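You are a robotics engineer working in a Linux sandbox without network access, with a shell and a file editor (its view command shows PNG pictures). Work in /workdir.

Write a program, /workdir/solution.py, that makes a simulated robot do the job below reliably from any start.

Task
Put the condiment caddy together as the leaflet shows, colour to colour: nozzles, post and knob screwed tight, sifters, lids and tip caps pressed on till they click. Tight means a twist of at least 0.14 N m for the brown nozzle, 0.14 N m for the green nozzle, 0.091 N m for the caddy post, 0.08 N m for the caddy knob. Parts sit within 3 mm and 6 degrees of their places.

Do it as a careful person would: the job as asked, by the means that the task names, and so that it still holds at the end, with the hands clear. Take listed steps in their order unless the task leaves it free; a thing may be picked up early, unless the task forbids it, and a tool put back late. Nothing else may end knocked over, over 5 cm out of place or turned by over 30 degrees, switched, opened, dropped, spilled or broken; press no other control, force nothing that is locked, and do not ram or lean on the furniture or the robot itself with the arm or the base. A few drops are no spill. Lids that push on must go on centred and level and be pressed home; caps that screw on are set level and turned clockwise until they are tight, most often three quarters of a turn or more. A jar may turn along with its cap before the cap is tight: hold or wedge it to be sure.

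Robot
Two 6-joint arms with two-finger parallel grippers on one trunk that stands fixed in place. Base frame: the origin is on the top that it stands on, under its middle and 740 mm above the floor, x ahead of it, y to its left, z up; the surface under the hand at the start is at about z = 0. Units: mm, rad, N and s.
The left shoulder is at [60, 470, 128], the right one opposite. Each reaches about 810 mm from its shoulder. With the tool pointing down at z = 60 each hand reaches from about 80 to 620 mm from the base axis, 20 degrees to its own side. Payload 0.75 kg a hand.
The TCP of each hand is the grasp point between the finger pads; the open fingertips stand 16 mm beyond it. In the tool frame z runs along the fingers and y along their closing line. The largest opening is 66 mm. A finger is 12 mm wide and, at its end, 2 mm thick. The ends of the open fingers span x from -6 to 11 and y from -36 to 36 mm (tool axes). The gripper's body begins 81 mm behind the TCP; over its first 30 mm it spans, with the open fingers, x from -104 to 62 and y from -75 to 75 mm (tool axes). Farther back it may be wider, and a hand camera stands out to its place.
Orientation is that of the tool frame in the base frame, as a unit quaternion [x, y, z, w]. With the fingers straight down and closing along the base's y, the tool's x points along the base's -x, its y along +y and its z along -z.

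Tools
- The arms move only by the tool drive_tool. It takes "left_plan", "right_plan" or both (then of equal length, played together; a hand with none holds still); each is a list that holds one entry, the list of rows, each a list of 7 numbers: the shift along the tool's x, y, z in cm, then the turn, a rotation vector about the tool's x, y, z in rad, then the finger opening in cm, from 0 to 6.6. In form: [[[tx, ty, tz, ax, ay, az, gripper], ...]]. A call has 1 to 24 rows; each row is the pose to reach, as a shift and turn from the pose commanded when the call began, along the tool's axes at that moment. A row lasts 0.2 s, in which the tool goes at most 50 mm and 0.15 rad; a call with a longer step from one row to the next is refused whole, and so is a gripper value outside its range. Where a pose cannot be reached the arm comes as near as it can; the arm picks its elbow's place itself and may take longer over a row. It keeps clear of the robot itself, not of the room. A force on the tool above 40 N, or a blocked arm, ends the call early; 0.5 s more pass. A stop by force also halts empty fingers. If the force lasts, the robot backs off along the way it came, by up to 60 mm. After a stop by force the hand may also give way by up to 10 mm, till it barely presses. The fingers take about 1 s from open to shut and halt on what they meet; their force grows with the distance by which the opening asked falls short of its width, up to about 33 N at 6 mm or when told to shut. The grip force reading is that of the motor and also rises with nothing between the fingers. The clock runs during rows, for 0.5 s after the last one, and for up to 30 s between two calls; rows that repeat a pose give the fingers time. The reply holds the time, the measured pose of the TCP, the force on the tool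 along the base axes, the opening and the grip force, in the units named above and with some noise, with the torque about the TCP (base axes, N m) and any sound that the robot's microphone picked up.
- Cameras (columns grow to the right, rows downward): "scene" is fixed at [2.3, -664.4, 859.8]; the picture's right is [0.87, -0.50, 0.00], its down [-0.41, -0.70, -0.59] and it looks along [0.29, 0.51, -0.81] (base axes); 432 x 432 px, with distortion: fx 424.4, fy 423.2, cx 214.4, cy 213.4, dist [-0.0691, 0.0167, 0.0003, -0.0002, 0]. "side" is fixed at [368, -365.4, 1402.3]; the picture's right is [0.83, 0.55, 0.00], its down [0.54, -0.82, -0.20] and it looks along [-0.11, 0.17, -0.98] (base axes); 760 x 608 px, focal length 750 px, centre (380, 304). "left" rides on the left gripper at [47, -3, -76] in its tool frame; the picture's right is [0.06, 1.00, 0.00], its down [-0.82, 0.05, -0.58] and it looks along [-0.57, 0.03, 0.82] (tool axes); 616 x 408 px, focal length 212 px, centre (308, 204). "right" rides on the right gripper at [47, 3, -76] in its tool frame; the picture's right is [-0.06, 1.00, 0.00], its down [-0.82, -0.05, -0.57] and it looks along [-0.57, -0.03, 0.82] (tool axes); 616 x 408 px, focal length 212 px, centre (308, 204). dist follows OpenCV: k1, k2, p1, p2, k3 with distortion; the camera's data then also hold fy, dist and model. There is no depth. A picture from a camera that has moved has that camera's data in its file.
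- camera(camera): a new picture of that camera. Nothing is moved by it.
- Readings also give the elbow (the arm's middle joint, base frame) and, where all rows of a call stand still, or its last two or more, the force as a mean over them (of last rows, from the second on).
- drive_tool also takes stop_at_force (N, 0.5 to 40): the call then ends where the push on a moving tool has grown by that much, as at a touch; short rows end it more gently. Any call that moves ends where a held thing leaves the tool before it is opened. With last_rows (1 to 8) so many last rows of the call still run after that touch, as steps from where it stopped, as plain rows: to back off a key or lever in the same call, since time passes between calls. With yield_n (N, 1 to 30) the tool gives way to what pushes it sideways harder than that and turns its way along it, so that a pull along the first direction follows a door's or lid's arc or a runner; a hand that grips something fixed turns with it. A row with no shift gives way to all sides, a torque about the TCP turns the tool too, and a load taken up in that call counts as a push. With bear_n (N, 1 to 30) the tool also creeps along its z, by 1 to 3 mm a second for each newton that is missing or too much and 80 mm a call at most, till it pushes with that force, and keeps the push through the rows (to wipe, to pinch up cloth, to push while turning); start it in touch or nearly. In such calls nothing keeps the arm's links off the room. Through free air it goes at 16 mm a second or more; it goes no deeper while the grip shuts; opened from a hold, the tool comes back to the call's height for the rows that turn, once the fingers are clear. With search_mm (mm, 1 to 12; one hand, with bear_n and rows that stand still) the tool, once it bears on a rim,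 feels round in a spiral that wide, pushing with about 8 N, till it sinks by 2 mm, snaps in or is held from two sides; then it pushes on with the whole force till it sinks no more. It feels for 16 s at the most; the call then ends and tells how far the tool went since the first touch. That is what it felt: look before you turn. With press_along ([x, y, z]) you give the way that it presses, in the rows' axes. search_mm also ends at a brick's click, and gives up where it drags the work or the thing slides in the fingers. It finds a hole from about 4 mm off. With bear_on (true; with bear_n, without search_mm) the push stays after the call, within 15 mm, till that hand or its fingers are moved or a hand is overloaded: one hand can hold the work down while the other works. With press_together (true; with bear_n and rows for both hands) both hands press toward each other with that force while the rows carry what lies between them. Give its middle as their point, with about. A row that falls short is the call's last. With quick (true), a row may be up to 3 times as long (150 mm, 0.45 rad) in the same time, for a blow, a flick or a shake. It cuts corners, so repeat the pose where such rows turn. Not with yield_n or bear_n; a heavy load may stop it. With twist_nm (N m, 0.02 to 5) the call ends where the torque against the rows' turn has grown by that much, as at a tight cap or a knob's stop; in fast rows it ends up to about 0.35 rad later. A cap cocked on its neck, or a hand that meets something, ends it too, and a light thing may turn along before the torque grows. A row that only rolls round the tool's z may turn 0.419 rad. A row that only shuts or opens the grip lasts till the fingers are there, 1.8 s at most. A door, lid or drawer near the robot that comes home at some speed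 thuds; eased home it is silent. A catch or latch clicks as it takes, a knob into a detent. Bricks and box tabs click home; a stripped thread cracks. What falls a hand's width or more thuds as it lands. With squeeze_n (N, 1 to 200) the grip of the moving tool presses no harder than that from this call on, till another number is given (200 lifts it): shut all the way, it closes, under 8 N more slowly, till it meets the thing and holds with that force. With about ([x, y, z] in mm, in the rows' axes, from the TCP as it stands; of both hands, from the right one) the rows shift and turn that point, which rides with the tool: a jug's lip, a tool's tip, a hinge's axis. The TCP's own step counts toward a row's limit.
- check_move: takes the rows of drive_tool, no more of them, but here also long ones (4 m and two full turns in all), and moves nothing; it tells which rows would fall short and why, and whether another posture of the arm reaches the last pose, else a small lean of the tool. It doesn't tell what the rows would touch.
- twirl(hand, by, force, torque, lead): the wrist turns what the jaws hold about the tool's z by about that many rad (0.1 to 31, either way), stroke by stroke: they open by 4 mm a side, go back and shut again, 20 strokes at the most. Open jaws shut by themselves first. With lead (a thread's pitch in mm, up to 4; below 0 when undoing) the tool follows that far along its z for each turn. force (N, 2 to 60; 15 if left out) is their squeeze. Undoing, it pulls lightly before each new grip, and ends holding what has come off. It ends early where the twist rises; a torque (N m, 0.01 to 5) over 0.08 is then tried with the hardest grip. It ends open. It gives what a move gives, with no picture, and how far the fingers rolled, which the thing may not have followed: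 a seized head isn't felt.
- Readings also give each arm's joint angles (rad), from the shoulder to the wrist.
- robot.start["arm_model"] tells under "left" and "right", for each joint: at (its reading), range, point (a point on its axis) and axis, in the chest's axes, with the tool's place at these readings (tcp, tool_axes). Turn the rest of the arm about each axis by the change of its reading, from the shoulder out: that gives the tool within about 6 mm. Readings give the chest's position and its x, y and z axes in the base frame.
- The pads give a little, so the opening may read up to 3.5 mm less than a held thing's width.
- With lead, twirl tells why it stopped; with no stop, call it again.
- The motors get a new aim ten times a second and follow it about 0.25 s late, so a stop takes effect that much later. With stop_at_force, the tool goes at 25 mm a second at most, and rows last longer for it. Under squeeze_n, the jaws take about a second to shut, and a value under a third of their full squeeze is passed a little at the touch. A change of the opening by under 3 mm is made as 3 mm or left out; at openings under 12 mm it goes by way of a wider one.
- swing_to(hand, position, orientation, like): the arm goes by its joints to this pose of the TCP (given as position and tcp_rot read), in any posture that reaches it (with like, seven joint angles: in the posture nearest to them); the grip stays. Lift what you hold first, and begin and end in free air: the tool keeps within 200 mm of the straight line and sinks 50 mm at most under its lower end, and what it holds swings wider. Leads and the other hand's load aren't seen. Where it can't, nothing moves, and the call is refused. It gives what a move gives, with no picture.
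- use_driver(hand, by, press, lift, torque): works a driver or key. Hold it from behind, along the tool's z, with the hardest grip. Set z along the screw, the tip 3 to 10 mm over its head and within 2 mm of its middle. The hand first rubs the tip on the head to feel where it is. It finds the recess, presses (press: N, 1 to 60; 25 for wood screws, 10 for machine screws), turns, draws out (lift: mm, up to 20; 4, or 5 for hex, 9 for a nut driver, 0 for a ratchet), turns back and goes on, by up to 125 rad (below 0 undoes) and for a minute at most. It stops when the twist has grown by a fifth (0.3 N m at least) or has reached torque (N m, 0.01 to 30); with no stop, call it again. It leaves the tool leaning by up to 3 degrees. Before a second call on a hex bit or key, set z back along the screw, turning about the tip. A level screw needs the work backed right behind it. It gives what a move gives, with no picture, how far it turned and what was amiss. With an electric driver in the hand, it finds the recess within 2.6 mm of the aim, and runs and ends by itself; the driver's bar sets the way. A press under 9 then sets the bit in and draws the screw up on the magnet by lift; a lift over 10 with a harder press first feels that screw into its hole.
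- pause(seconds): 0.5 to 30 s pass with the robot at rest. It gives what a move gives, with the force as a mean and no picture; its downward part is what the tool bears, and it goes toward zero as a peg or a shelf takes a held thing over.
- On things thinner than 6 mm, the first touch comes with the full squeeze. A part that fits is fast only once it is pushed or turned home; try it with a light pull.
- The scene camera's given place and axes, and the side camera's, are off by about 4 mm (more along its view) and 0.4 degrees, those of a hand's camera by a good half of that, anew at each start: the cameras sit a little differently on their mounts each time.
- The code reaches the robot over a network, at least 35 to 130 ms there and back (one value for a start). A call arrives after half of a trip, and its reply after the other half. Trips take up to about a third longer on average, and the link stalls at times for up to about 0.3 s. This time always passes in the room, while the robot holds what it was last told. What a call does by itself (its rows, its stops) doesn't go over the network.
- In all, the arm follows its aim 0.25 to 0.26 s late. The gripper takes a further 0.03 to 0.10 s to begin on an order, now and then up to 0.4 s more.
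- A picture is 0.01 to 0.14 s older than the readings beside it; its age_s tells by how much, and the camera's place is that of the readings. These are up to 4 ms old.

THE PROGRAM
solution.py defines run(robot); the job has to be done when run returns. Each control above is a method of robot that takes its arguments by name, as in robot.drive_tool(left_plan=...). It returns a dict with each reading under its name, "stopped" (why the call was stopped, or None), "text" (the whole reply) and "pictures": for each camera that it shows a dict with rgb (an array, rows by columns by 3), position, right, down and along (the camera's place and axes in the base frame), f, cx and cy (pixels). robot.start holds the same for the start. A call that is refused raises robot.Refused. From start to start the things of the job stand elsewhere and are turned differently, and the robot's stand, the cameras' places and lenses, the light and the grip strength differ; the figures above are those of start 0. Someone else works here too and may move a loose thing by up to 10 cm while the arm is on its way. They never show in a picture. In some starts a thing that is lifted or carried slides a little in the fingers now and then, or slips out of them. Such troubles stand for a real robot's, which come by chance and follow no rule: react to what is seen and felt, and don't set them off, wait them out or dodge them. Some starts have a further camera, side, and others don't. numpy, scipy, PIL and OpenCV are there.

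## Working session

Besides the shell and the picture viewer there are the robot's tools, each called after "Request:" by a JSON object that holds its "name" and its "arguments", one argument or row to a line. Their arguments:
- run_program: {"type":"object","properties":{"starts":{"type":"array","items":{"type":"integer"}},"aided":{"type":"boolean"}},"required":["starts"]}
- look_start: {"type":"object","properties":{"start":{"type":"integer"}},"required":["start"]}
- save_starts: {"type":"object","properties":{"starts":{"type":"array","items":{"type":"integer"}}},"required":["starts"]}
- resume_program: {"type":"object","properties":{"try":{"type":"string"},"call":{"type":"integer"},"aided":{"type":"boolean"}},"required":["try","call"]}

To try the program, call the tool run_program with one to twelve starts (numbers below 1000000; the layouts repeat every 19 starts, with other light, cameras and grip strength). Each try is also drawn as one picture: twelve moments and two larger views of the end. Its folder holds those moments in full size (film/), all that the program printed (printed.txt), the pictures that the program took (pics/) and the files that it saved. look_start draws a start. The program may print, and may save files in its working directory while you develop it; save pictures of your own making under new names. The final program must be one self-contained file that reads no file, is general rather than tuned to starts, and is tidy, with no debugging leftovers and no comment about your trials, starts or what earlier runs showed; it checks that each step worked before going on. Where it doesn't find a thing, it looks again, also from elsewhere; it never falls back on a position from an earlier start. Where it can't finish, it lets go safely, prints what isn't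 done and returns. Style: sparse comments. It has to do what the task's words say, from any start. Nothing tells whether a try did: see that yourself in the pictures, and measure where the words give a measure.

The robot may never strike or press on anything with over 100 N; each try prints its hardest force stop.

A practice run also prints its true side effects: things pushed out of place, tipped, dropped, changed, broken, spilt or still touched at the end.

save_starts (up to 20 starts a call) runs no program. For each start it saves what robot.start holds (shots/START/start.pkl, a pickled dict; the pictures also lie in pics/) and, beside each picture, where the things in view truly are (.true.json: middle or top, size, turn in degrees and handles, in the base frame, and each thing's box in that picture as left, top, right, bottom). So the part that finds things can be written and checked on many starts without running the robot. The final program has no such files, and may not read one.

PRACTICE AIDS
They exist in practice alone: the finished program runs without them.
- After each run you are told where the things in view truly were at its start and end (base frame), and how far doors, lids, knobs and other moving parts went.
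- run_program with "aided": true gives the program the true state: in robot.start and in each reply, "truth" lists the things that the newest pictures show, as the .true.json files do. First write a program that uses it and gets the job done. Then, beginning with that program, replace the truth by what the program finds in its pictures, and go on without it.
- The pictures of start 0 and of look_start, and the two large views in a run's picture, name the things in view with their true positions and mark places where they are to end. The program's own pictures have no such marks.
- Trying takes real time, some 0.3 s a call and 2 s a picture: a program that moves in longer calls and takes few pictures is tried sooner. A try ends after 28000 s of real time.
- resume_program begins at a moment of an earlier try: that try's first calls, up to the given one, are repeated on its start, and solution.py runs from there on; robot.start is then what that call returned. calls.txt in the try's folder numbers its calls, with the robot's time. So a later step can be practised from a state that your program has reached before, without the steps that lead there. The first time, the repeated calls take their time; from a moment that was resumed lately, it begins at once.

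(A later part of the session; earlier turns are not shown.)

View /workdir/v/c.png

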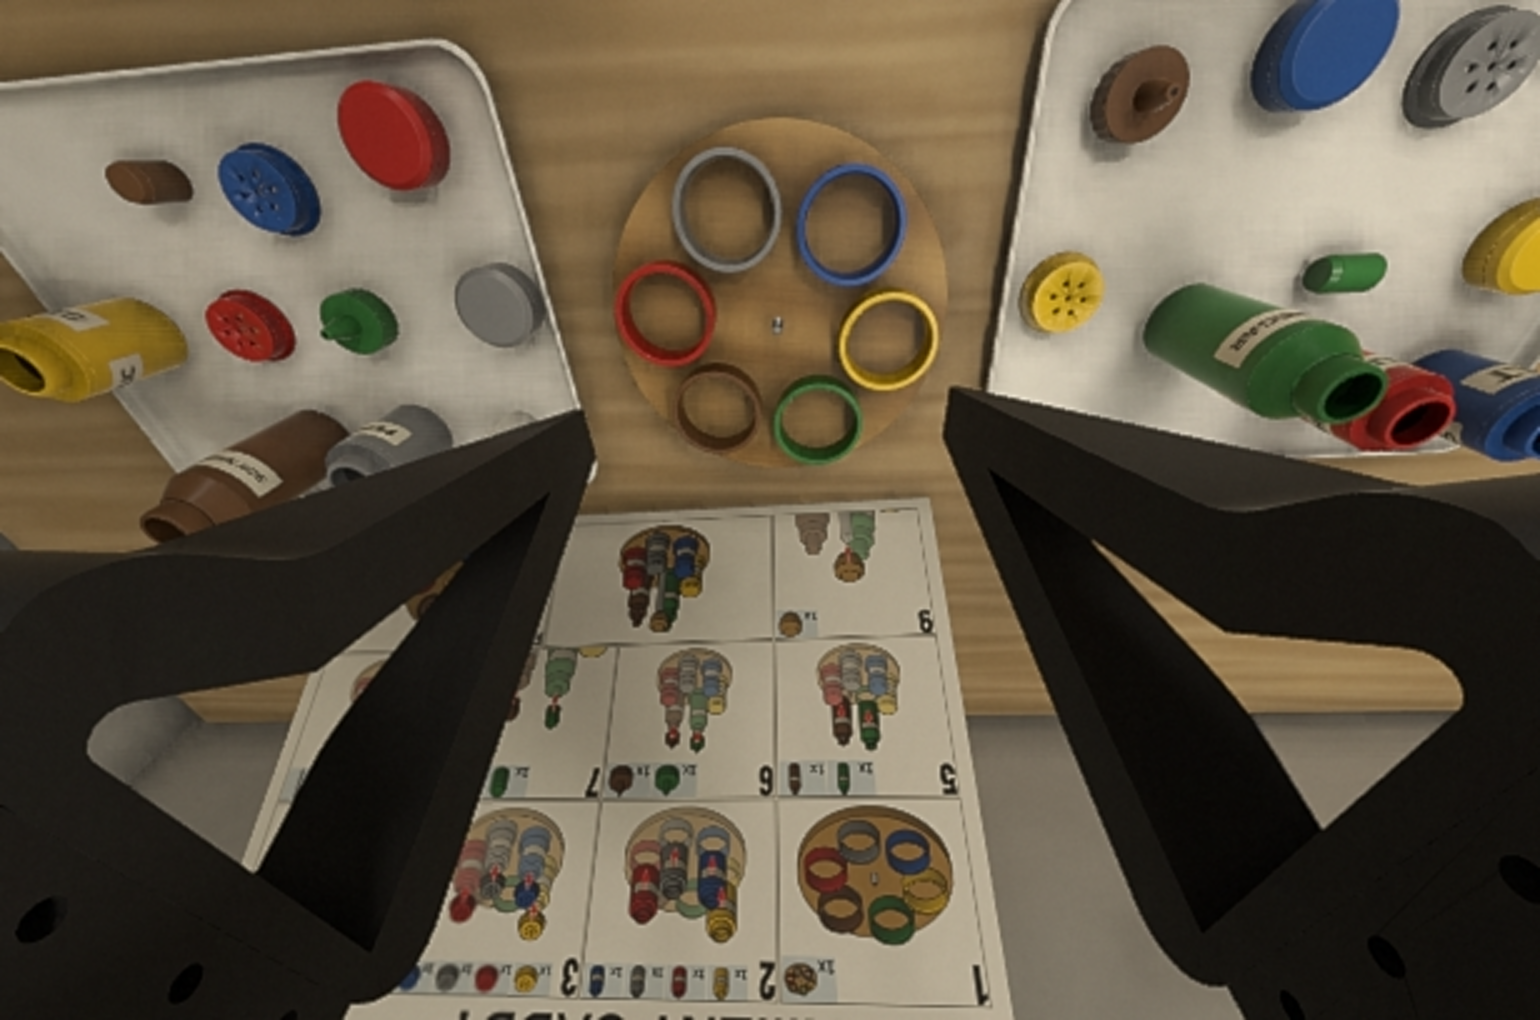

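```bash
cd /workdir; cat > solution.py <<'EOF'
import os, sys, time, pickle
import numpy as np
from scipy.spatial.transform import Rotation as Rot

def tool(yaw=0.0, pitch=0.0):
    R0 = np.diag([-1.0, 1.0, -1.0])
    return Rot.from_euler('z', yaw).as_matrix() @ Rot.from_euler('y', -pitch).as_matrix() @ R0

class Arm:
    def __init__(s, robot, side):
        s.r, s.side = robot, side
        s.p = np.array(robot.start[side + '_position'], float)
        s.R = Rot.from_quat(robot.start[side + '_tcp_rot']).as_matrix()
        s.g = 6.6
    def go(s, p, R, g=None, **kw):
        if g is not None: s.g = g
        p = np.array(p, float)
        d = s.R.T @ (p - s.p); w = Rot.from_matrix(s.R.T @ R).as_rotvec()
        n = int(max(np.linalg.norm(d) / 35, np.linalg.norm(w) / 0.12)) + 1
        rows = [[*(d * k / n / 10), *(w * k / n), s.g] for k in range(1, n + 1)]
        rows += [rows[-1]] * 2
        rep = s.r.drive_tool(**{s.side + '_plan': [[[float(x) for x in r] for r in rows]]}, **kw)
        s.p, s.R = p, R
        Rm = Rot.from_quat(rep[s.side + '_tcp_rot']).as_matrix()
        print('go', s.side, p, 'err', (np.array(rep[s.side + '_position']) - p).round(1), np.degrees(Rot.from_matrix(Rm @ R.T).as_rotvec()).round(2), rep['stopped'], rep['t'], list(rep['pictures']))
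        return rep

def run(robot):
    print(os.getcwd(), os.listdir('.'), os.path.exists('/workdir/shots'))
    print([a for a in dir(robot) if not a.startswith('_')])
    print(robot.start.keys())
    R_, L_ = Arm(robot, 'right'), Arm(robot, 'left')
    log = []
    def snap(c):
        t = time.time()
        rep = robot.camera(camera=c)
        print('cam', c, time.time() - t, rep['t'], len(rep.get('truth', [])))
        log.append(rep)
        return rep
    rep = L_.go([330, 250, 260], tool())
    print(rep['text']); print(rep.keys())
    rep = R_.go([380, -200, 260], tool(0, 0.9)); rep = snap('right'); print(rep['text']); print(rep['truth'])
    R_.go([400, -300, 230], tool(0, 0.9)); snap('right')
    R_.go([430, -180, 230], tool(0, 1.0)); snap('right')
    R_.go([430, -380, 230], tool(0, 1.0)); snap('right')
    R_.go([380, -400, 250], tool(0, 0)); snap('right')
    R_.go([330, -400, 180], tool(0, 0)); snap('right')
    R_.go([400, -300, 200], tool(0, 0)); rep = snap('right'); print(rep['truth'])
    R_.go([364, -138, 200], tool(0, 0)); snap('right')
    R_.go([364, -138, 100], tool(0, 0)); snap('right')
    R_.go([364, -138, 55], tool(0, 0)); snap('right')
    L_.go([330, 200, 150], tool()); rep = snap('left'); print(rep['truth'])
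    snap('side'); snap('scene')
    pickle.dump(log, open('log.pkl', 'wb'))
EOF
```

```text
(no output)
```

Request:
{"name": "run_program", "arguments": {
  "starts": [0],
  "aided": true
}}

```text
start 0: the program crashed; ended at 4 s after 3 calls; force stops 0; side effects: none; picture: runs/002_start0/film.png
truly, at the start (base frame, mm): condiment caddy middle [364.0, -138.0, 16.0], turned -100.0 degrees; blue salt shaker middle [424.0, 240.0, 38.0], turned -102.0 degrees; grey pepper shaker middle [424.0, -380.0, 38.0], turned -78.0 degrees; brown soy sauce cruet middle [424.0, -450.0, 59.0], turned -114.0 degrees; red chilli shaker middle [415.0, 171.0, 38.0], turned -122.0 degrees; yellow garlic shaker middle [350.0, -520.0, 38.0], turned -78.0 degrees; green vinegar cruet middle [380.0, 89.0, 59.0], turned 111.0 degrees; blue sifter middle [284.0, -396.0, 11.0], turned 34.0 degrees; blue shaker lid middle [265.0, 101.0, 14.0], turned -26.0 degrees; grey sifter middle [276.0, 170.0, 11.0], turned 90.0 degrees; grey shaker lid middle [346.0, -293.0, 14.0], turned 167.0 degrees; brown nozzle middle [276.0, 30.0, 22.0], turned 90.0 degrees; brown tip cap middle [276.0, -450.0, 17.0], turned 90.0 degrees; red sifter middle [350.0, -450.0, 11.0], turned 90.0 degrees; red shaker lid middle [267.0, -317.0, 14.0], turned 165.0 degrees; yellow sifter middle [360.0, 17.0, 11.0], turned 141.0 degrees
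truly, at the end (base frame, mm): condiment caddy middle [364.0, -138.0, 16.0], turned -100.0 degrees; blue salt shaker middle [424.0, 240.0, 38.0], turned -102.0 degrees; grey pepper shaker middle [424.0, -380.0, 38.0], turned -78.0 degrees; brown soy sauce cruet middle [424.0, -450.0, 59.0], turned -114.0 degrees; red chilli shaker middle [415.0, 171.0, 38.0], turned -122.0 degrees; yellow garlic shaker middle [350.0, -520.0, 38.0], turned -78.0 degrees; green vinegar cruet middle [380.0, 89.0, 59.0], turned 111.0 degrees; blue sifter middle [284.0, -396.0, 11.0], turned 34.0 degrees; blue shaker lid middle [265.0, 101.0, 14.0], turned -26.0 degrees; grey sifter middle [276.0, 170.0, 11.0], turned 90.0 degrees; grey shaker lid middle [346.0, -293.0, 14.0], turned 167.0 degrees; brown nozzle middle [276.0, 30.0, 22.0], turned 90.0 degrees; brown tip cap middle [276.0, -450.0, 17.0], turned 90.0 degrees; red sifter middle [350.0, -450.0, 11.0], turned 90.0 degrees; red shaker lid middle [267.0, -317.0, 14.0], turned 165.0 degrees; yellow sifter middle [360.0, 17.0, 11.0], turned 141.0 degrees
t', 't', 'left_position', 'left_tcp_rot', 'left_force', 'left_wrist_torque', 'left_gripper_width', 'left_gripper_force', 'left_joint angles', 'left_elbow', 'right_position', 'right_tcp_rot', 'right_force', 'right_wrist_torque', 'right_gripper_width', 'right_gripper_force', 'right_joint angles', 'right_elbow', 'chest position', 'chest axes', 'truth', 'pictures', 'arm_model'])
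go left [330. 250. 260.] err [ 1.3 -1.7 -2.1] [0.   0.   0.34] None 1.8 []
t: 1.8
left_position: [331.3, 248.3, 257.9]
left_tcp_rot: [-0.003, 1.0, 0.0, 0.0]
left_force: [2.4, -2.2, 1.0]
left_mean force: [2.08, -2.47, 1.29]
left_wrist_torque: [0.02, -0.06, 0.02]
left_gripper_width: 66.0
left_gripper_force: 0.1
left_joint angles: [0.686, -0.026, 0.0, 1.503, 0.0, 1.667, 0.689]
left_elbow: [100.0, 437.2, 429.0]
right_position: [327.8, -127.2, 244.6]
right_tcp_rot: [-0.005, 1.0, -0.007, -0.008]
right_force: [1.2, 0.8, 0.4]
right_mean force: [0.56, 1.2, 0.41]
right_wrist_torque: [-0.08, -0.02, -0.01]
right_gripper_width: 66.0
right_gripper_force: 0.0
right_joint angles: [0.906, 0.29, 0.0, 1.127, 0.003, 1.745, 0.895]
right_elbow: [148.1, -358.1, 399.0]
left joints allow a turn about the tool's z of: [3.665, -2.269]
chest position: [0.1, 0.0, 127.9]
chest axes: [[1.0, 0.0, 0.0], [0.0, 1.0, 0.0], [0.0, 0.0, 1.0]]
dict_keys(['stopped', 'text', 't', 'left_position', 'left_tcp_rot', 'left_force', 'left_mean force', 'left_wrist_torque', 'left_gripper_width', 'left_gripper_force', 'left_joint angles', 'left_elbow', 'right_position', 'right_tcp_rot', 'right_force', 'right_mean force', 'right_wrist_torque', 'right_gripper_width', 'right_gripper_force', 'right_joint angles', 'right_elbow', "left joints allow a turn about the tool's z of", 'chest position', 'chest axes', 'truth', 'pictures'])
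go right [ 380. -200.  260.] err [ 1.1 -0.4 -1.6] [-0.26  0.64 -0.25] None 4.3 []
Traceback (most recent call last):
  File "solution.py", line 42, in run
    rep = R_.go([380, -200, 260], tool(0, 0.9)); rep = snap('right'); print(rep['text']); print(rep['truth'])
                                                       ~~~~^^^^^^^^^
  File "solution.py", line 37, in snap
    print('cam', c, time.time() - t, rep['t'], len(rep.get('truth', [])))
                                     ~~~^^^^^
KeyError: 't'
```

```bash
cd /workdir; ls -R runs | head -40; head -c 1500 runs/002_start0/printed.txt; cat runs/002_start0/calls.txt
sed -i "s/print('cam', c, time.time() - t, rep\['t'\], len(rep.get('truth', \[\])))/print('cam', c, time.time() - t, list(rep), len(rep.get('truth', [])))/" solution.py
```

```text
runs:
002_start0

runs/002_start0:
calls.txt
film
film.png
pics
printed.txt
solution.py

runs/002_start0/film:
00_0s.png
01_0s.png
02_0s.png
03_0s.png
04_0s.png
05_0s.png
06_4s.png
07_4s.png
08_4s.png
09_4s.png
10_4s.png
11_4s.png

runs/002_start0/pics:
000_left.json
000_left.png
000_right.json
000_right.png
000_scene.json
000_scene.png
000_side.json
000_side.png
003_right.json
003_right.png
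/workdir/runs/002_start0 ['.link', 'solution.py', 'printed.txt', 'pics'] True
['Refused', 'start']
dict_keys(['stopped', 'text', 't', 'left_position', 'left_tcp_rot', 'left_force', 'left_wrist_torque', 'left_gripper_width', 'left_gripper_force', 'left_joint angles', 'left_elbow', 'right_position', 'right_tcp_rot', 'right_force', 'right_wrist_torque', 'right_gripper_width', 'right_gripper_force', 'right_joint angles', 'right_elbow', 'chest position', 'chest axes', 'truth', 'pictures', 'arm_model'])
go left [330. 250. 260.] err [ 1.3 -1.7 -2.1] [0.   0.   0.34] None 1.8 []
t: 1.8
left_position: [331.3, 248.3, 257.9]
left_tcp_rot: [-0.003, 1.0, 0.0, 0.0]
left_force: [2.4, -2.2, 1.0]
left_mean force: [2.08, -2.47, 1.29]
left_wrist_torque: [0.02, -0.06, 0.02]
left_gripper_width: 66.0
left_gripper_force: 0.1
left_joint angles: [0.686, -0.026, 0.0, 1.503, 0.0, 1.667, 0.689]
left_elbow: [100.0, 437.2, 429.0]
right_position: [327.8, -127.2, 244.6]
right_tcp_rot: [-0.005, 1.0, -0.007, -0.008]
right_force: [1.2, 0.8, 0.4]
right_mean force: [0.56, 1.2, 0.41]
right_wrist_torque: [-0.08, -0.02, -0.01]
right_gripper_width: 66.0
right_gripper_force: 0.0
right_joint angles: [0.906, 0.29, 0.0, 1.127, 0.003, 1.745, 0.895]
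right_elbow: [148.1, -358.1, 399.0]
left joints allow a turn about the tool's z of: [3.665, -2.269]
chest position: [0.1, 0.0, 127.9]
chest axes: [[1.0, 0.0, 0.0], [0.0, 1.0, 0.0], [0.0, 0.0, 1.0]]
dict_keys(['stopped', 'text', 't', 'left_position', 'left_tcp_rot', 'left_force1 1.8 s drive_tool
2 4.3 s drive_tool
3 4.4 s camera
```

Request:
{"name": "run_program", "arguments": {
  "starts": [0],
  "aided": true
}}

```text
start 0: the program ran to its end; ended at 24 s after 25 calls; force stops 0; side effects: none; picture: runs/003_start0/film.png
truly, at the start (base frame, mm): condiment caddy middle [364.0, -138.0, 16.0], turned -100.0 degrees; blue salt shaker middle [424.0, 240.0, 38.0], turned -102.0 degrees; grey pepper shaker middle [424.0, -380.0, 38.0], turned -78.0 degrees; brown soy sauce cruet middle [424.0, -450.0, 59.0], turned -114.0 degrees; red chilli shaker middle [415.0, 171.0, 38.0], turned -122.0 degrees; yellow garlic shaker middle [350.0, -520.0, 38.0], turned -78.0 degrees; green vinegar cruet middle [380.0, 89.0, 59.0], turned 111.0 degrees; blue sifter middle [284.0, -396.0, 11.0], turned 34.0 degrees; blue shaker lid middle [265.0, 101.0, 14.0], turned -26.0 degrees; grey sifter middle [276.0, 170.0, 11.0], turned 90.0 degrees; grey shaker lid middle [346.0, -293.0, 14.0], turned 167.0 degrees; brown nozzle middle [276.0, 30.0, 22.0], turned 90.0 degrees; brown tip cap middle [276.0, -450.0, 17.0], turned 90.0 degrees; red sifter middle [350.0, -450.0, 11.0], turned 90.0 degrees; red shaker lid middle [267.0, -317.0, 14.0], turned 165.0 degrees; yellow sifter middle [360.0, 17.0, 11.0], turned 141.0 degrees
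truly, at the end (base frame, mm): condiment caddy middle [364.0, -138.0, 16.0], turned -100.0 degrees; blue salt shaker middle [424.0, 240.0, 38.0], turned -102.0 degrees; grey pepper shaker middle [424.0, -380.0, 38.0], turned -78.0 degrees; brown soy sauce cruet middle [424.0, -450.0, 59.0], turned -114.0 degrees; red chilli shaker middle [415.0, 171.0, 38.0], turned -122.0 degrees; yellow garlic shaker middle [350.0, -520.0, 38.0], turned -78.0 degrees; green vinegar cruet middle [380.0, 89.0, 59.0], turned 111.0 degrees; blue sifter middle [284.0, -396.0, 11.0], turned 34.0 degrees; blue shaker lid middle [265.0, 101.0, 14.0], turned -26.0 degrees; grey sifter middle [276.0, 170.0, 11.0], turned 90.0 degrees; grey shaker lid middle [346.0, -293.0, 14.0], turned 167.0 degrees; brown nozzle middle [276.0, 30.0, 22.0], turned 90.0 degrees; brown tip cap middle [276.0, -450.0, 17.0], turned 90.0 degrees; red sifter middle [350.0, -450.0, 11.0], turned 90.0 degrees; red shaker lid middle [267.0, -317.0, 14.0], turned 165.0 degrees; yellow sifter middle [360.0, 17.0, 11.0], turned 141.0 degrees
8156576156616211 ['stopped', 'text', 'taken', 'truth', 'pictures'] 16
[{'name': 'condiment caddy', 'centre': [364.0, -138.0, 16.0], 'size': [184.0, 184.0, 32.0], 'yaw': -100.0, 'tilt': 0, 'foot_top_z': [0.0, 32.0]}, {'name': 'blue salt shaker', 'centre': [424.0, 240.0, 38.0], 'size': [42.0, 42.0, 68.0], 'yaw': -102.0, 'tilt': 0, 'foot_top_z': [4.0, 72.0]}, {'name': 'grey pepper shaker', 'centre': [424.0, -380.0, 38.0], 'size': [42.0, 42.0, 68.0], 'yaw': -78.0, 'tilt': 0, 'foot_top_z': [4.0, 72.0]}, {'name': 'brown soy sauce cruet', 'centre': [424.0, -450.0, 59.0], 'size': [42.0, 42.0, 110.0], 'yaw': -114.0, 'tilt': 0, 'foot_top_z': [4.0, 114.0]}, {'name': 'red chilli shaker', 'centre':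 [415.0, 171.0, 38.0], 'size': [42.0, 42.0, 68.0], 'yaw': -122.0, 'tilt': 0, 'foot_top_z': [4.0, 72.0]}, {'name': 'yellow garlic shaker', 'centre': [350.0, -520.0, 38.0], 'size': [42.0, 42.0, 68.0], 'yaw': -78.0, 'tilt': 0, 'foot_top_z': [4.0, 72.0]}, {'name': 'green vinegar cruet', 'centre': [380.0, 89.0, 59.0], 'size': [42.0, 42.0, 110.0], 'yaw': 111.0, 'tilt': 0, 'foot_top_z': [4.0, 114.0]}, {'name': 'blue sifter', 'centre': [284.0, -396.0, 11.0], 'size': [41.0, 41.0, 14.0], 'yaw': 34.0, 'tilt': 0, 'foot_top_z': [4.0, 18.0]}, {'name': 'blue shaker lid', 'centre': [265.0, 101.0, 14.0], 'size': [43.0, 43.0, 20.0], 'yaw': -26.0, 'tilt': 0, 'foot_top_z': [4.0, 24.0]}, {'name': 'grey sifter', 'centre': [276.0, 170.0, 11.0], 'size': [41.0, 41.0, 14.0], 'yaw': 90.0, 'tilt': 0, 'foot_top_z': [4.0, 18.0]}, {'name': 'grey shaker lid', 'centre': [346.0, -293.0, 14.0], 'size': [43.0, 43.0, 20.0], 'yaw': 167.0, 'tilt': 0, 'foot_top_z': [4.0, 24.0]}, {'name': 'brown nozzle', 'centre': [276.0, 30.0, 22.0], 'size': [34.0, 34.0, 35.0], 'yaw': 90.0, 'tilt': 0, 'foot_top_z': [4.0, 39.0]}, {'name': 'brown tip cap', 'centre': [276.0, -450.0, 17.0], 'size': [19.0, 19.0, 25.0], 'yaw': 90.0, 'tilt': 0, 'foot_top_z': [4.0, 29.0]}, {'name': 'red sifter', 'centre': [350.0, -450.0, 11.0], 'size': [41.0, 41.0, 14.0], 'yaw': 90.0, 'tilt': 0, 'foot_top_z': [4.0, 18.0]}, {'name': 'red shaker lid', 'centre': [267.0, -317.0, 14.0], 'size': [43.0, 43.0, 20.0], 'yaw': 165.0, 'tilt': 0, 'foot_top_z': [4.0, 24.0]}, {'name': 'yellow sifter', 'centre': [360.0, 17.0, 11.0], 'size': [41.0, 41.0, 14.0], 'yaw': 141.0, 'tilt': 0, 'foot_top_z': [4.0, 18.0]}]
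cam side 0.8769543170928955 ['stopped', 'text', 'taken', 'truth', 'pictures'] 16
cam scene 0.813347578048706 ['stopped', 'text', 'taken', 'truth', 'pictures'] 16
```

```bash
cd /workdir; grep -E '^(go|cam)' runs/003_start0/printed.txt; ls runs/003_start0/pics | grep png | tr '\n' ' '; python3 -c "
import cv2, numpy as np
ims=[cv2.imread(f'runs/003_start0/pics/{i:03d}_right.png') for i in (3,5,7,9)]
ims=[cv2.resize(m[::-1,::-1],None,fx=1.6,fy=1.6,interpolation=cv2.INTER_CUBIC) for m in ims]
cv2.imwrite('v/a.png',np.vstack([np.hstack(ims[:2]),np.hstack(ims[2:])]))
"
```

```text
go left [330. 250. 260.] err [ 0.8 -1.3 -2.2] [0.11 0.11 0.46] None 1.8 []
go right [ 380. -200.  260.] err [ 1.3  0.1 -1.7] [-0.01  0.49 -0.51] None 4.3 []
cam right 0.7724525928497314 ['stopped', 'text', 'taken', 'truth', 'pictures'] 16
go right [ 400. -300.  230.] err [ 0.   1.4 -0.8] [ 0.56  0.23 -0.11] None 6.2 []
cam right 1.1245155334472656 ['stopped', 'text', 'taken', 'truth', 'pictures'] 16
go right [ 430. -180.  230.] err [-1.  -3.5 -1.5] [0.05 0.17 0.16] None 8.0 []
cam right 0.7858445644378662 ['stopped', 'text', 'taken', 'truth', 'pictures'] 16
go right [ 430. -380.  230.] err [ 1.4  1.5 -0.8] [ 0.92  0.17 -0.02] None 10.2 []
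cam right 0.777010440826416 ['stopped', 'text', 'taken', 'truth', 'pictures'] 16
go right [ 380. -400.  250.] err [-2.2 -0.6 -2.5] [ 0.34  0.23 -0.11] None 13.1 []
cam right 1.1376914978027344 ['stopped', 'text', 'taken', 'truth', 'pictures'] 16
go right [ 330. -400.  180.] err [ 1.6 -0.6 -1.1] [0.57 0.34 0.  ] None 14.7 []
cam right 0.7732892036437988 ['stopped', 'text', 'taken', 'truth', 'pictures'] 16
go right [ 400. -300.  200.] err [-1.8 -2.6 -0.6] [0.46 0.46 0.23] None 16.5 []
cam right 0.7728826999664307 ['stopped', 'text', 'taken', 'truth', 'pictures'] 16
go right [ 364. -138.  200.] err [-2.2 -2.2  0.2] [0.11 0.34 0.23] None 18.5 []
cam right 1.1402418613433838 ['stopped', 'text', 'taken', 'truth', 'pictures'] 16
go right [ 364. -138.  100.] err [0.4 0.3 5.7] [ 0.69 -0.23  0.11] None 20.2 []
cam right 0.8274827003479004 ['stopped', 'text', 'taken', 'truth', 'pictures'] 16
go right [ 364. -138.   55.] err [1.6 1.3 5.7] [ 0.57 -0.23  0.  ] None 21.6 []
cam right 0.8219783306121826 ['stopped', 'text', 'taken', 'truth', 'pictures'] 16
go left [330. 200. 150.] err [1.4 0.1 4.3] [-0.46 -0.46  0.  ] None 23.4 []
cam left 0.8156576156616211 ['stopped', 'text', 'taken', 'truth', 'pictures'] 16
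cam side 0.8769543170928955 ['stopped', 'text', 'taken', 'truth', 'pictures'] 16
cam scene 0.813347578048706 ['stopped', 'text', 'taken', 'truth', 'pictures'] 16
000_left.png 000_right.png 000_scene.png 000_side.png 003_right.png 006_right.png 008_right.png 010_right.png 013_right.png 015_right.png 017_right.png 020_right.png 022_right.png 024_right.png 026_left.png 027_side.png 029_scene.png [ WARN:0@0.022] global loadsave.cpp:275 findDecoder imread_('runs/003_start0/pics/005_right.png'): can't open/read file: check file path/integrity
[ WARN:0@0.022] global loadsave.cpp:275 findDecoder imread_('runs/003_start0/pics/007_right.png'): can't open/read file: check file path/integrity
[ WARN:0@0.022] global loadsave.cpp:275 findDecoder imread_('runs/003_start0/pics/009_right.png'): can't open/read file: check file path/integrity
Traceback (most recent call last):
  File "<string>", line 4, in <module>
    ims=[cv2.resize(m[::-1,::-1],None,fx=1.6,fy=1.6,interpolation=cv2.INTER_CUBIC) for m in ims]
                    ~^^^^^^^^^^^
TypeError: 'NoneType' object is not subscriptable
```

View /workdir/v/a.png

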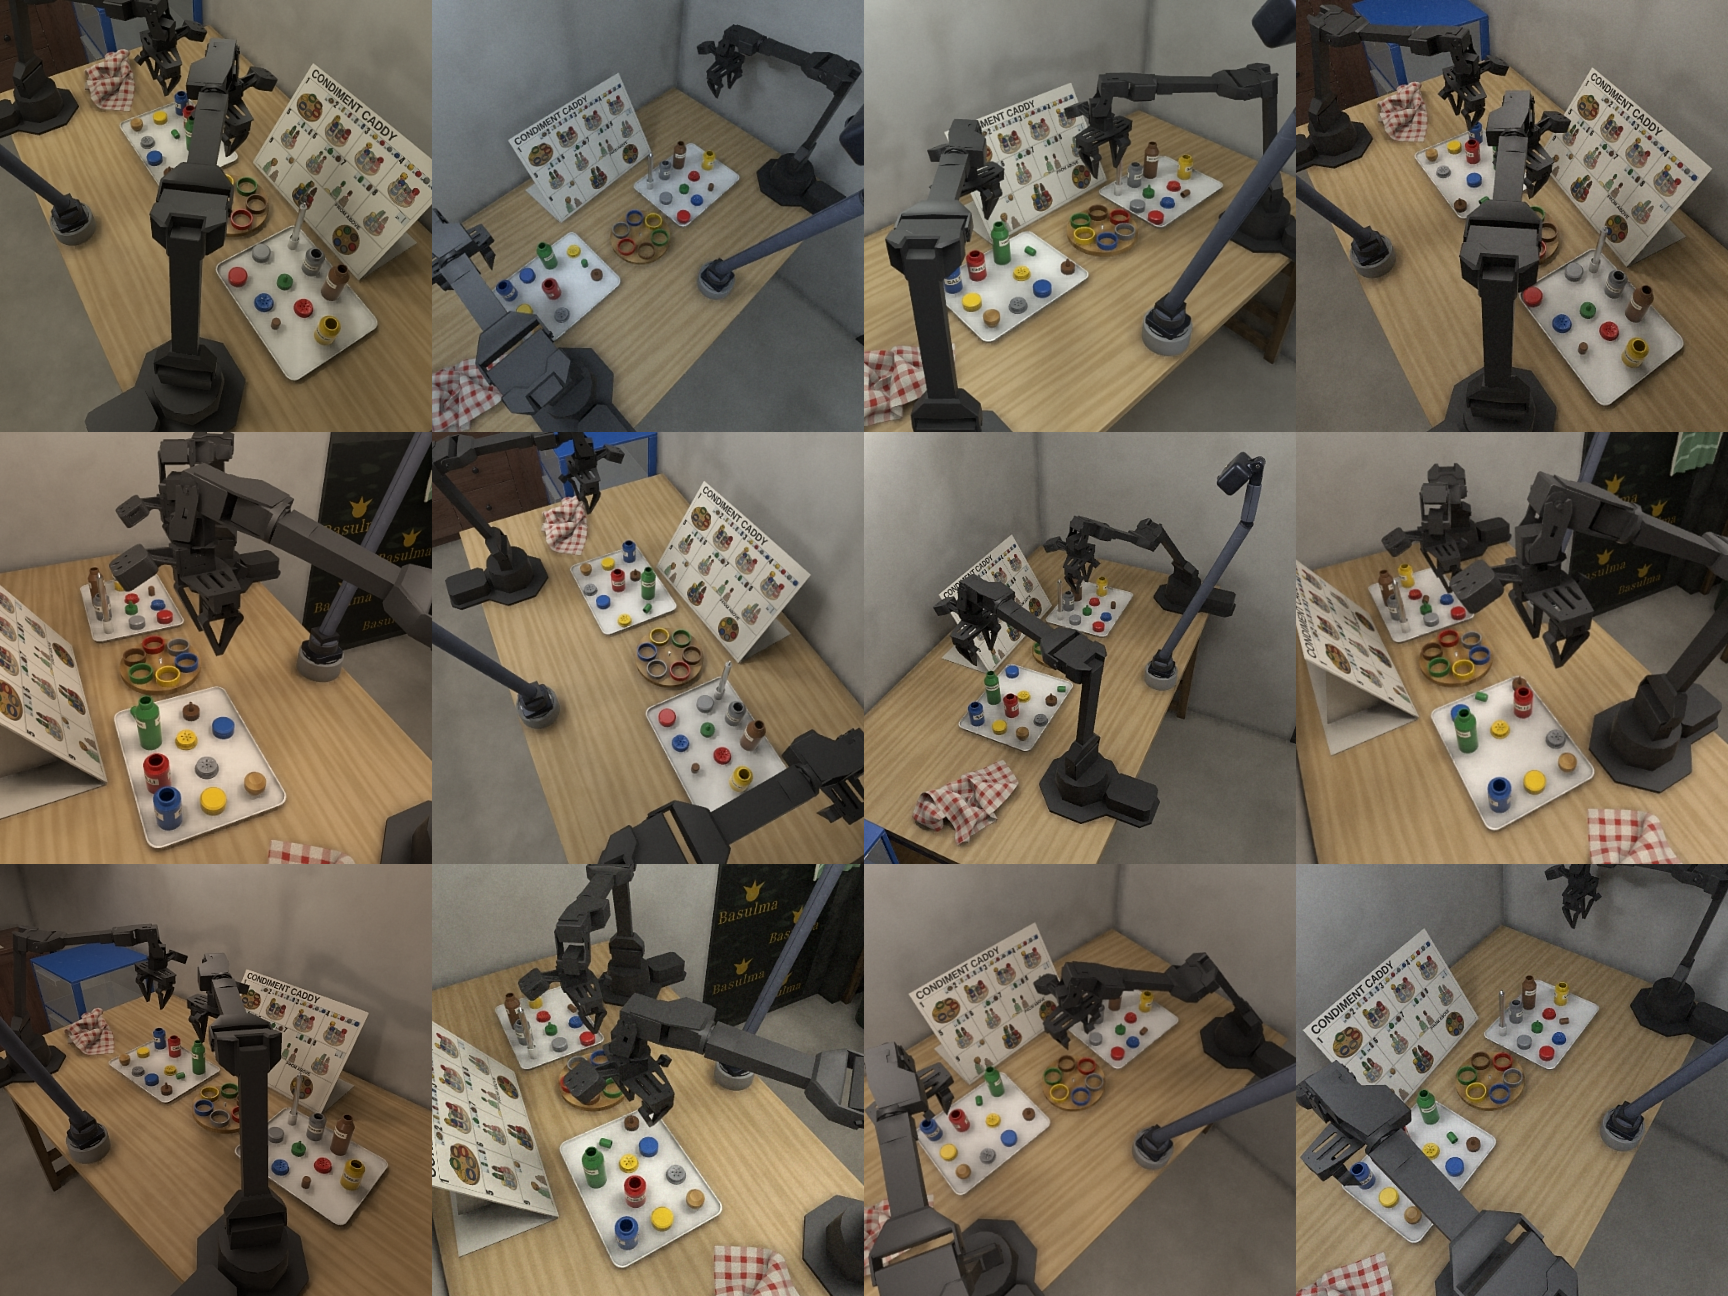

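```bash
cd /workdir; cat > mont.py <<'EOF'
import sys, cv2, numpy as np
def mont(ims, out, cols=2, scale=1.0, labels=None):
    ims=[cv2.imread(m) if isinstance(m,str) else m for m in ims]
    ims=[cv2.resize(np.ascontiguousarray(m),None,fx=scale,fy=scale,interpolation=cv2.INTER_CUBIC if scale>1 else cv2.INTER_AREA) for m in ims]
    h=max(m.shape[0] for m in ims); w=max(m.shape[1] for m in ims)
    rows=(len(ims)+cols-1)//cols
    o=np.zeros((rows*h,cols*w,3),np.uint8)
    for i,m in enumerate(ims):
        r,c=divmod(i,cols); o[r*h:r*h+m.shape[0],c*w:c*w+m.shape[1]]=m
        if labels: cv2.putText(o,str(labels[i]),(c*w+4,r*h+16),0,0.55,(0,255,255),1,cv2.LINE_AA)
    cv2.imwrite(out,o)
if __name__=='__main__':
    out,cols,scale=sys.argv[1],int(sys.argv[2]),float(sys.argv[3])
    mont(sys.argv[4:],out,cols,scale,[a.split('/')[-1] for a in sys.argv[4:]])
EOF
python3 -c "
import cv2
from mont import mont
mont([cv2.imread(f'runs/003_start0/pics/{i:03d}_right.png')[::-1,::-1] for i in (3,6,8,10)],'v/a.png',2,1.6)
mont([cv2.imread(f'runs/003_start0/pics/{i}.png') for i in ('013_right','015_right','017_right','022_right','024_right','026_left')],'v/b.png',2,1.5)
"
```

```text
(no output)
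```

View /workdir/v/a.png

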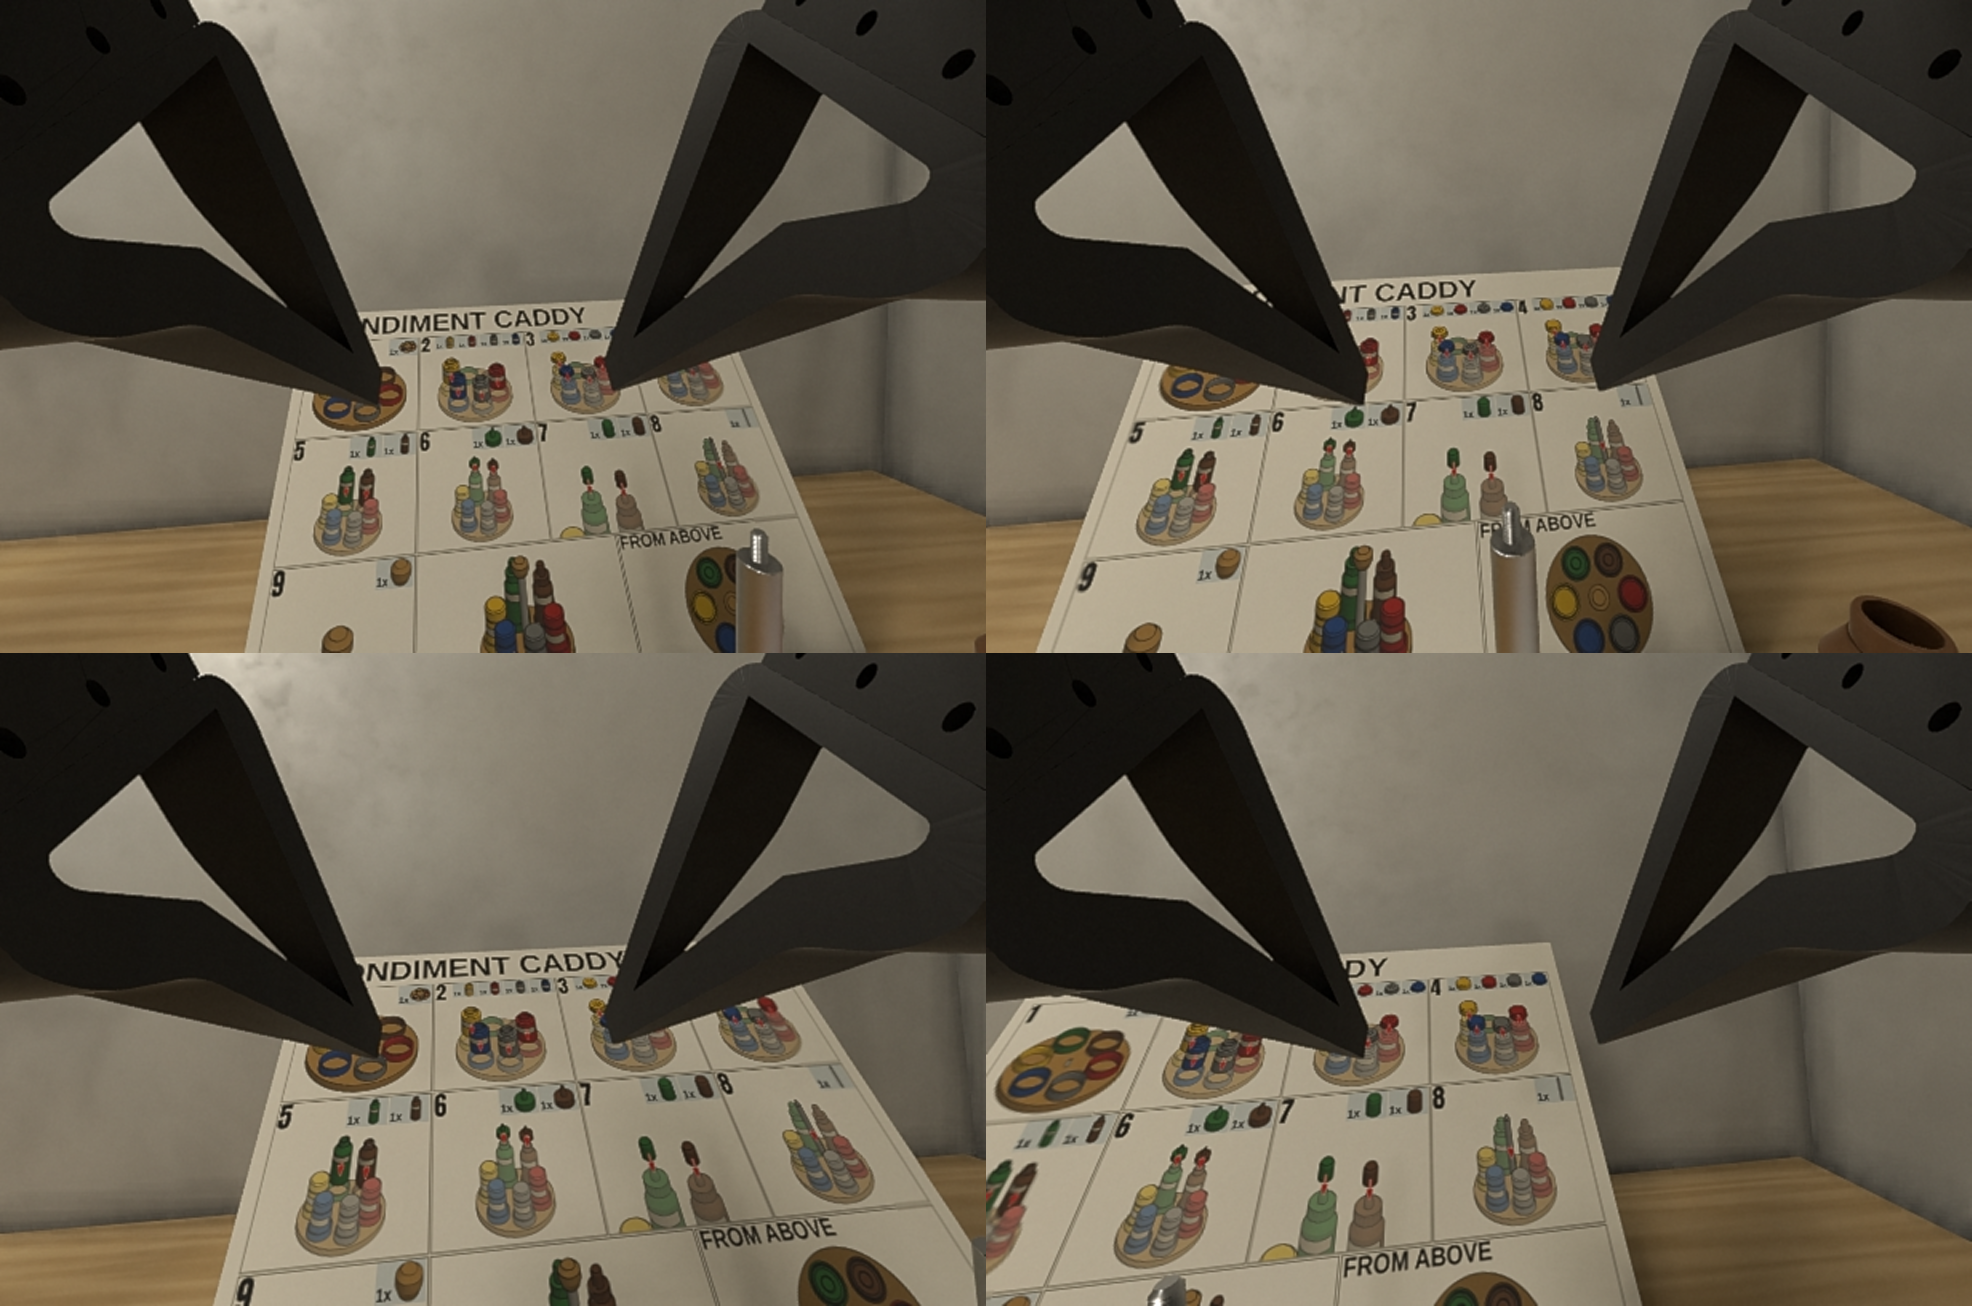

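View /workdir/v/b.png

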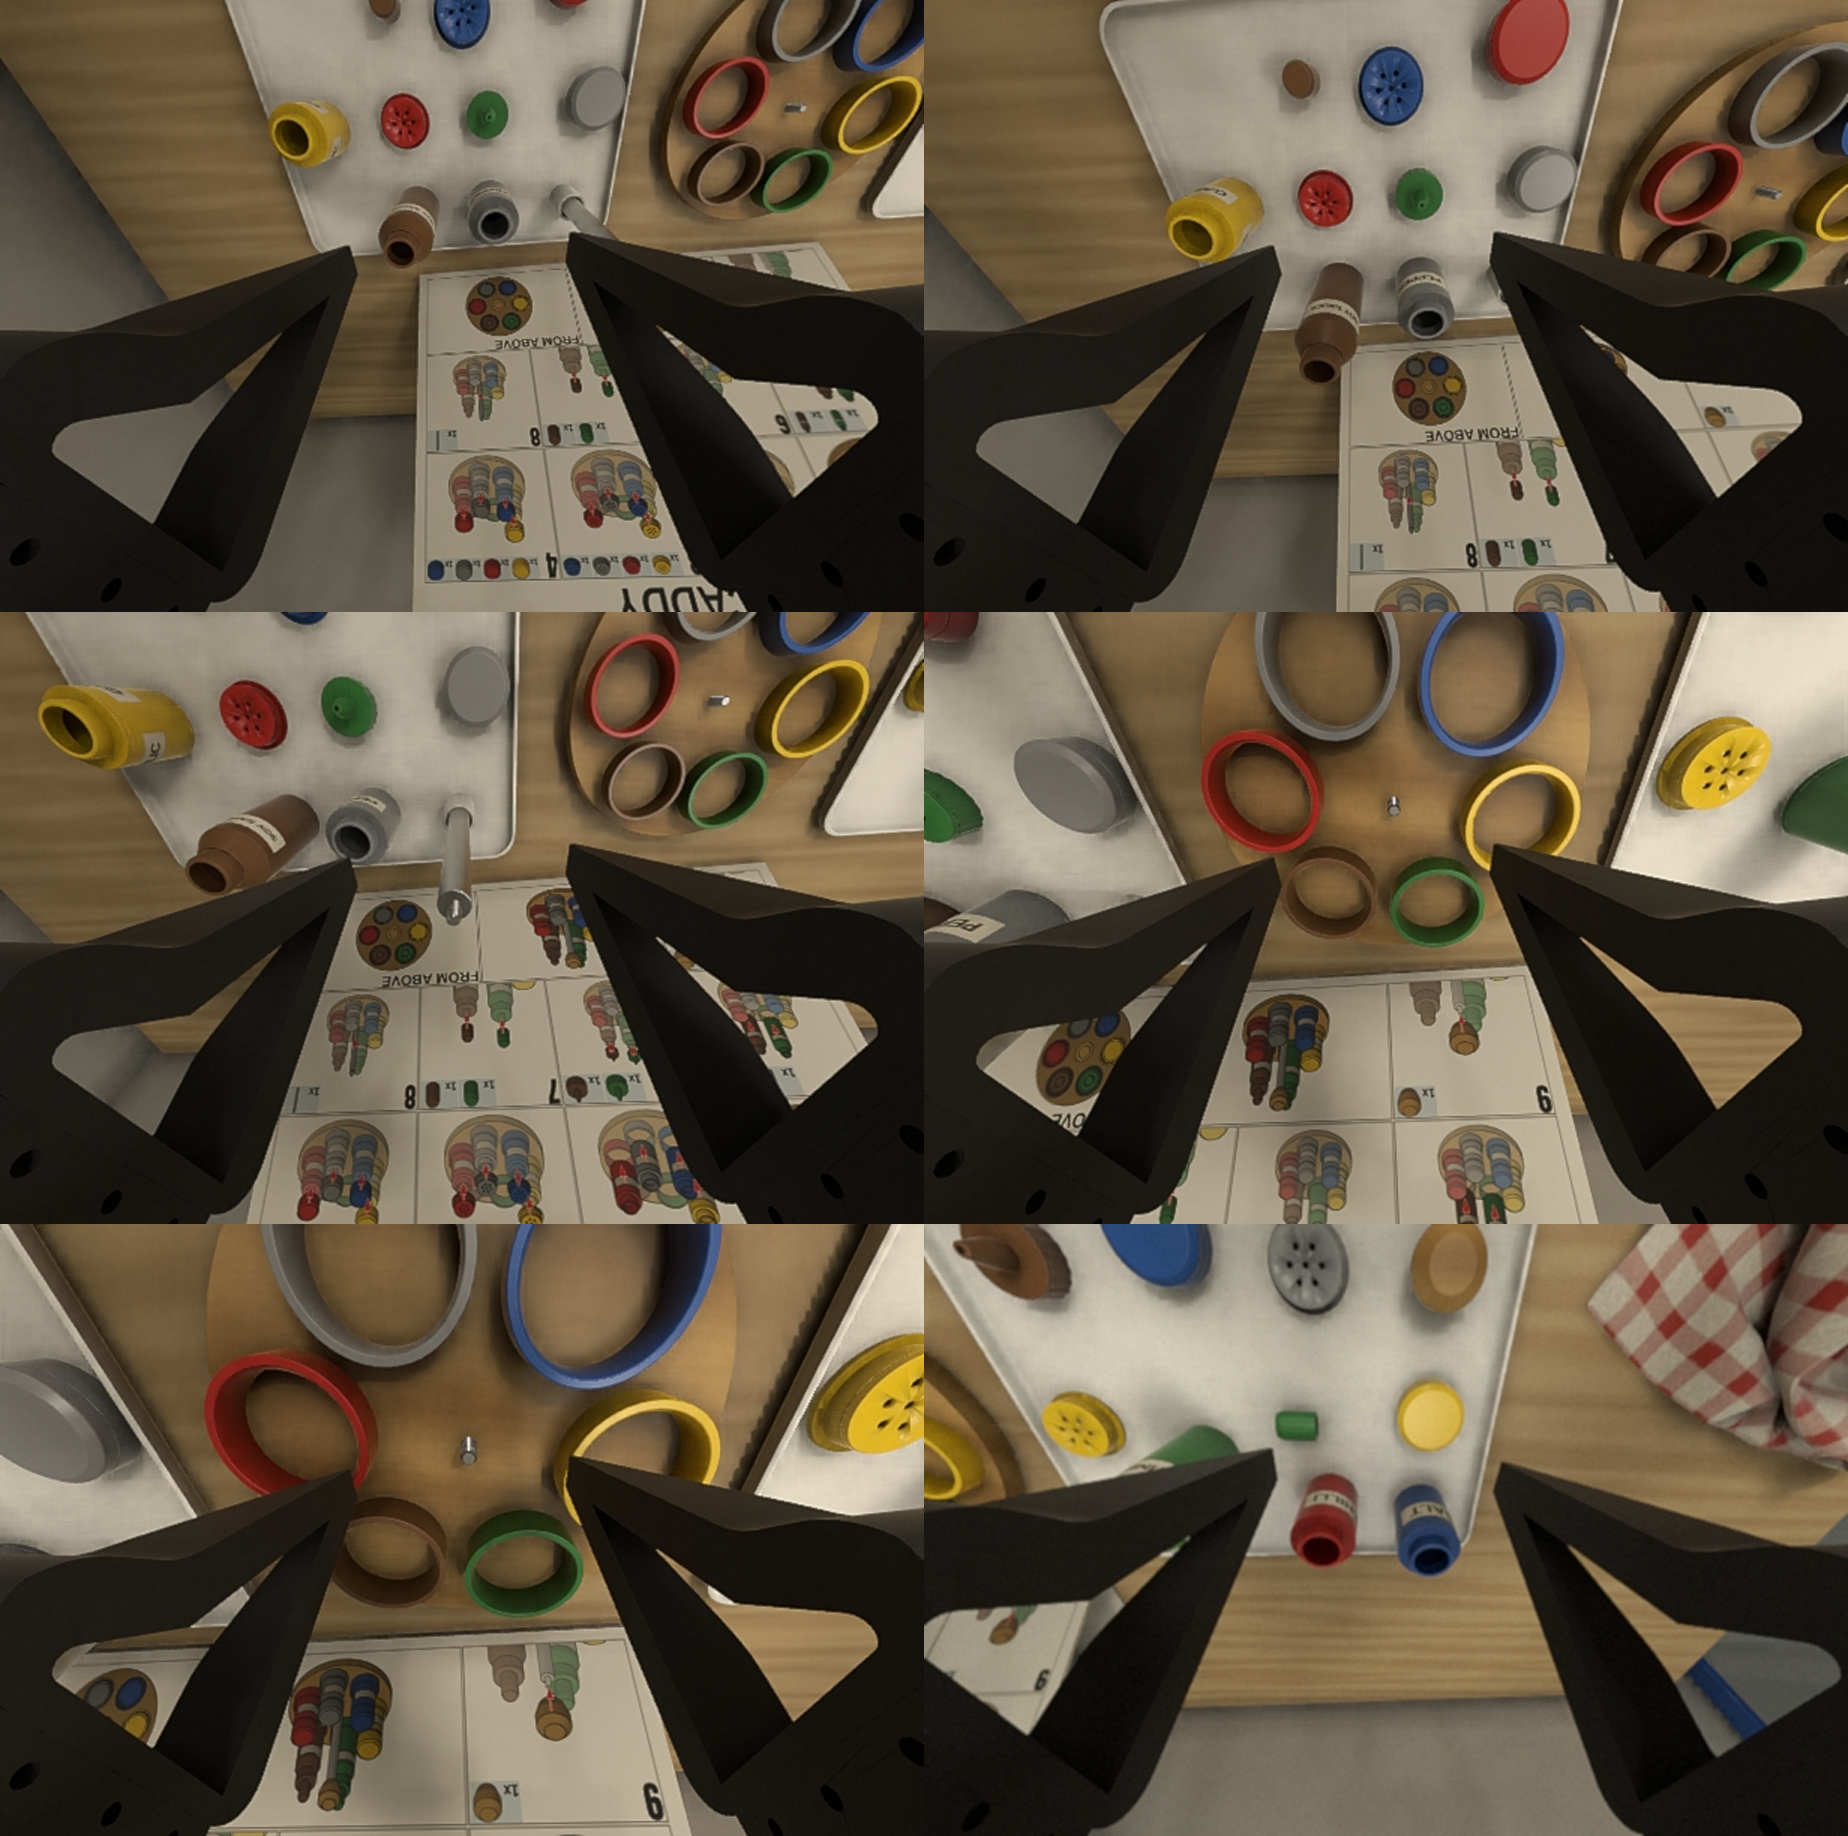

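```bash
cd /workdir; cat > common.py <<'EOF'
import pickle, json, glob, numpy as np, cv2
def load(i):
    s=pickle.load(open(f'/workdir/shots/{i}/start.pkl','rb'))
    th={}
    for f in glob.glob(f'/workdir/shots/{i}/pics/*.true.json'):
        for t in json.load(open(f))['things']: th[t['name']]=t
    return s,th
def proj(p,X):
    X=np.asarray(X,float)-p['position']
    z=X@p['along']; x=X@p['right']/z; y=X@p['down']/z
    if 'dist' in p:
        k1,k2,p1,p2,k3=p['dist']; r=x*x+y*y; k=1+r*(k1+r*(k2+r*k3))
        x,y=x*k+2*p1*x*y+p2*(r+2*x*x), y*k+p1*(r+2*y*y)+2*p2*x*y
    return np.stack([p['f']*x+p['cx'],p.get('fy',p['f'])*y+p['cy']],-1)
def top(p,z=10,res=1.0,xr=(-50,700),yr=(-650,650)):
    xs=np.arange(xr[1],xr[0],-res); ys=np.arange(yr[1],yr[0],-res)
    X,Y=np.meshgrid(xs,ys,indexing='ij')
    uv=proj(p,np.stack([X,Y,X*0+z],-1)).astype(np.float32)
    return cv2.remap(p['rgb'],uv[...,0],uv[...,1],cv2.INTER_CUBIC)[...,::-1].copy()
EOF
python3 -c "
from common import *
from mont import mont
ims=[]
for i in range(19):
    s,th=load(i); ims.append(top(s['pictures']['side'],res=1.4))
    print(i,{k:(v['centre'][:2],v['tilt']) for k,v in th.items() if v['tilt']>3})
mont(ims[:8],'v/a.png',2,1,list(range(8)))
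mont(ims[8:16],'v/b.png',2,1,list(range(8,16)))
mont(ims[16:],'v/c.png',2,1,list(range(16,19)))
"
```

```text
0 {}
1 {}
2 {'brown tip cap': ([284.0, -440.0], 89)}
3 {}
4 {}
5 {}
6 {}
7 {'brown tip cap': ([282.0, -204.0], 89)}
8 {}
9 {'brown tip cap': ([263.0, -439.0], 89)}
10 {'brown tip cap': ([281.0, -284.0], 89)}
11 {'brown tip cap': ([296.0, -245.0], 89)}
12 {'brown tip cap': ([428.0, -279.0], 89)}
13 {'brown tip cap': ([255.0, -423.0], 89)}
14 {}
15 {'brown tip cap': ([267.0, -447.0], 90)}
16 {'brown tip cap': ([245.0, -225.0], 89)}
17 {}
18 {}
```

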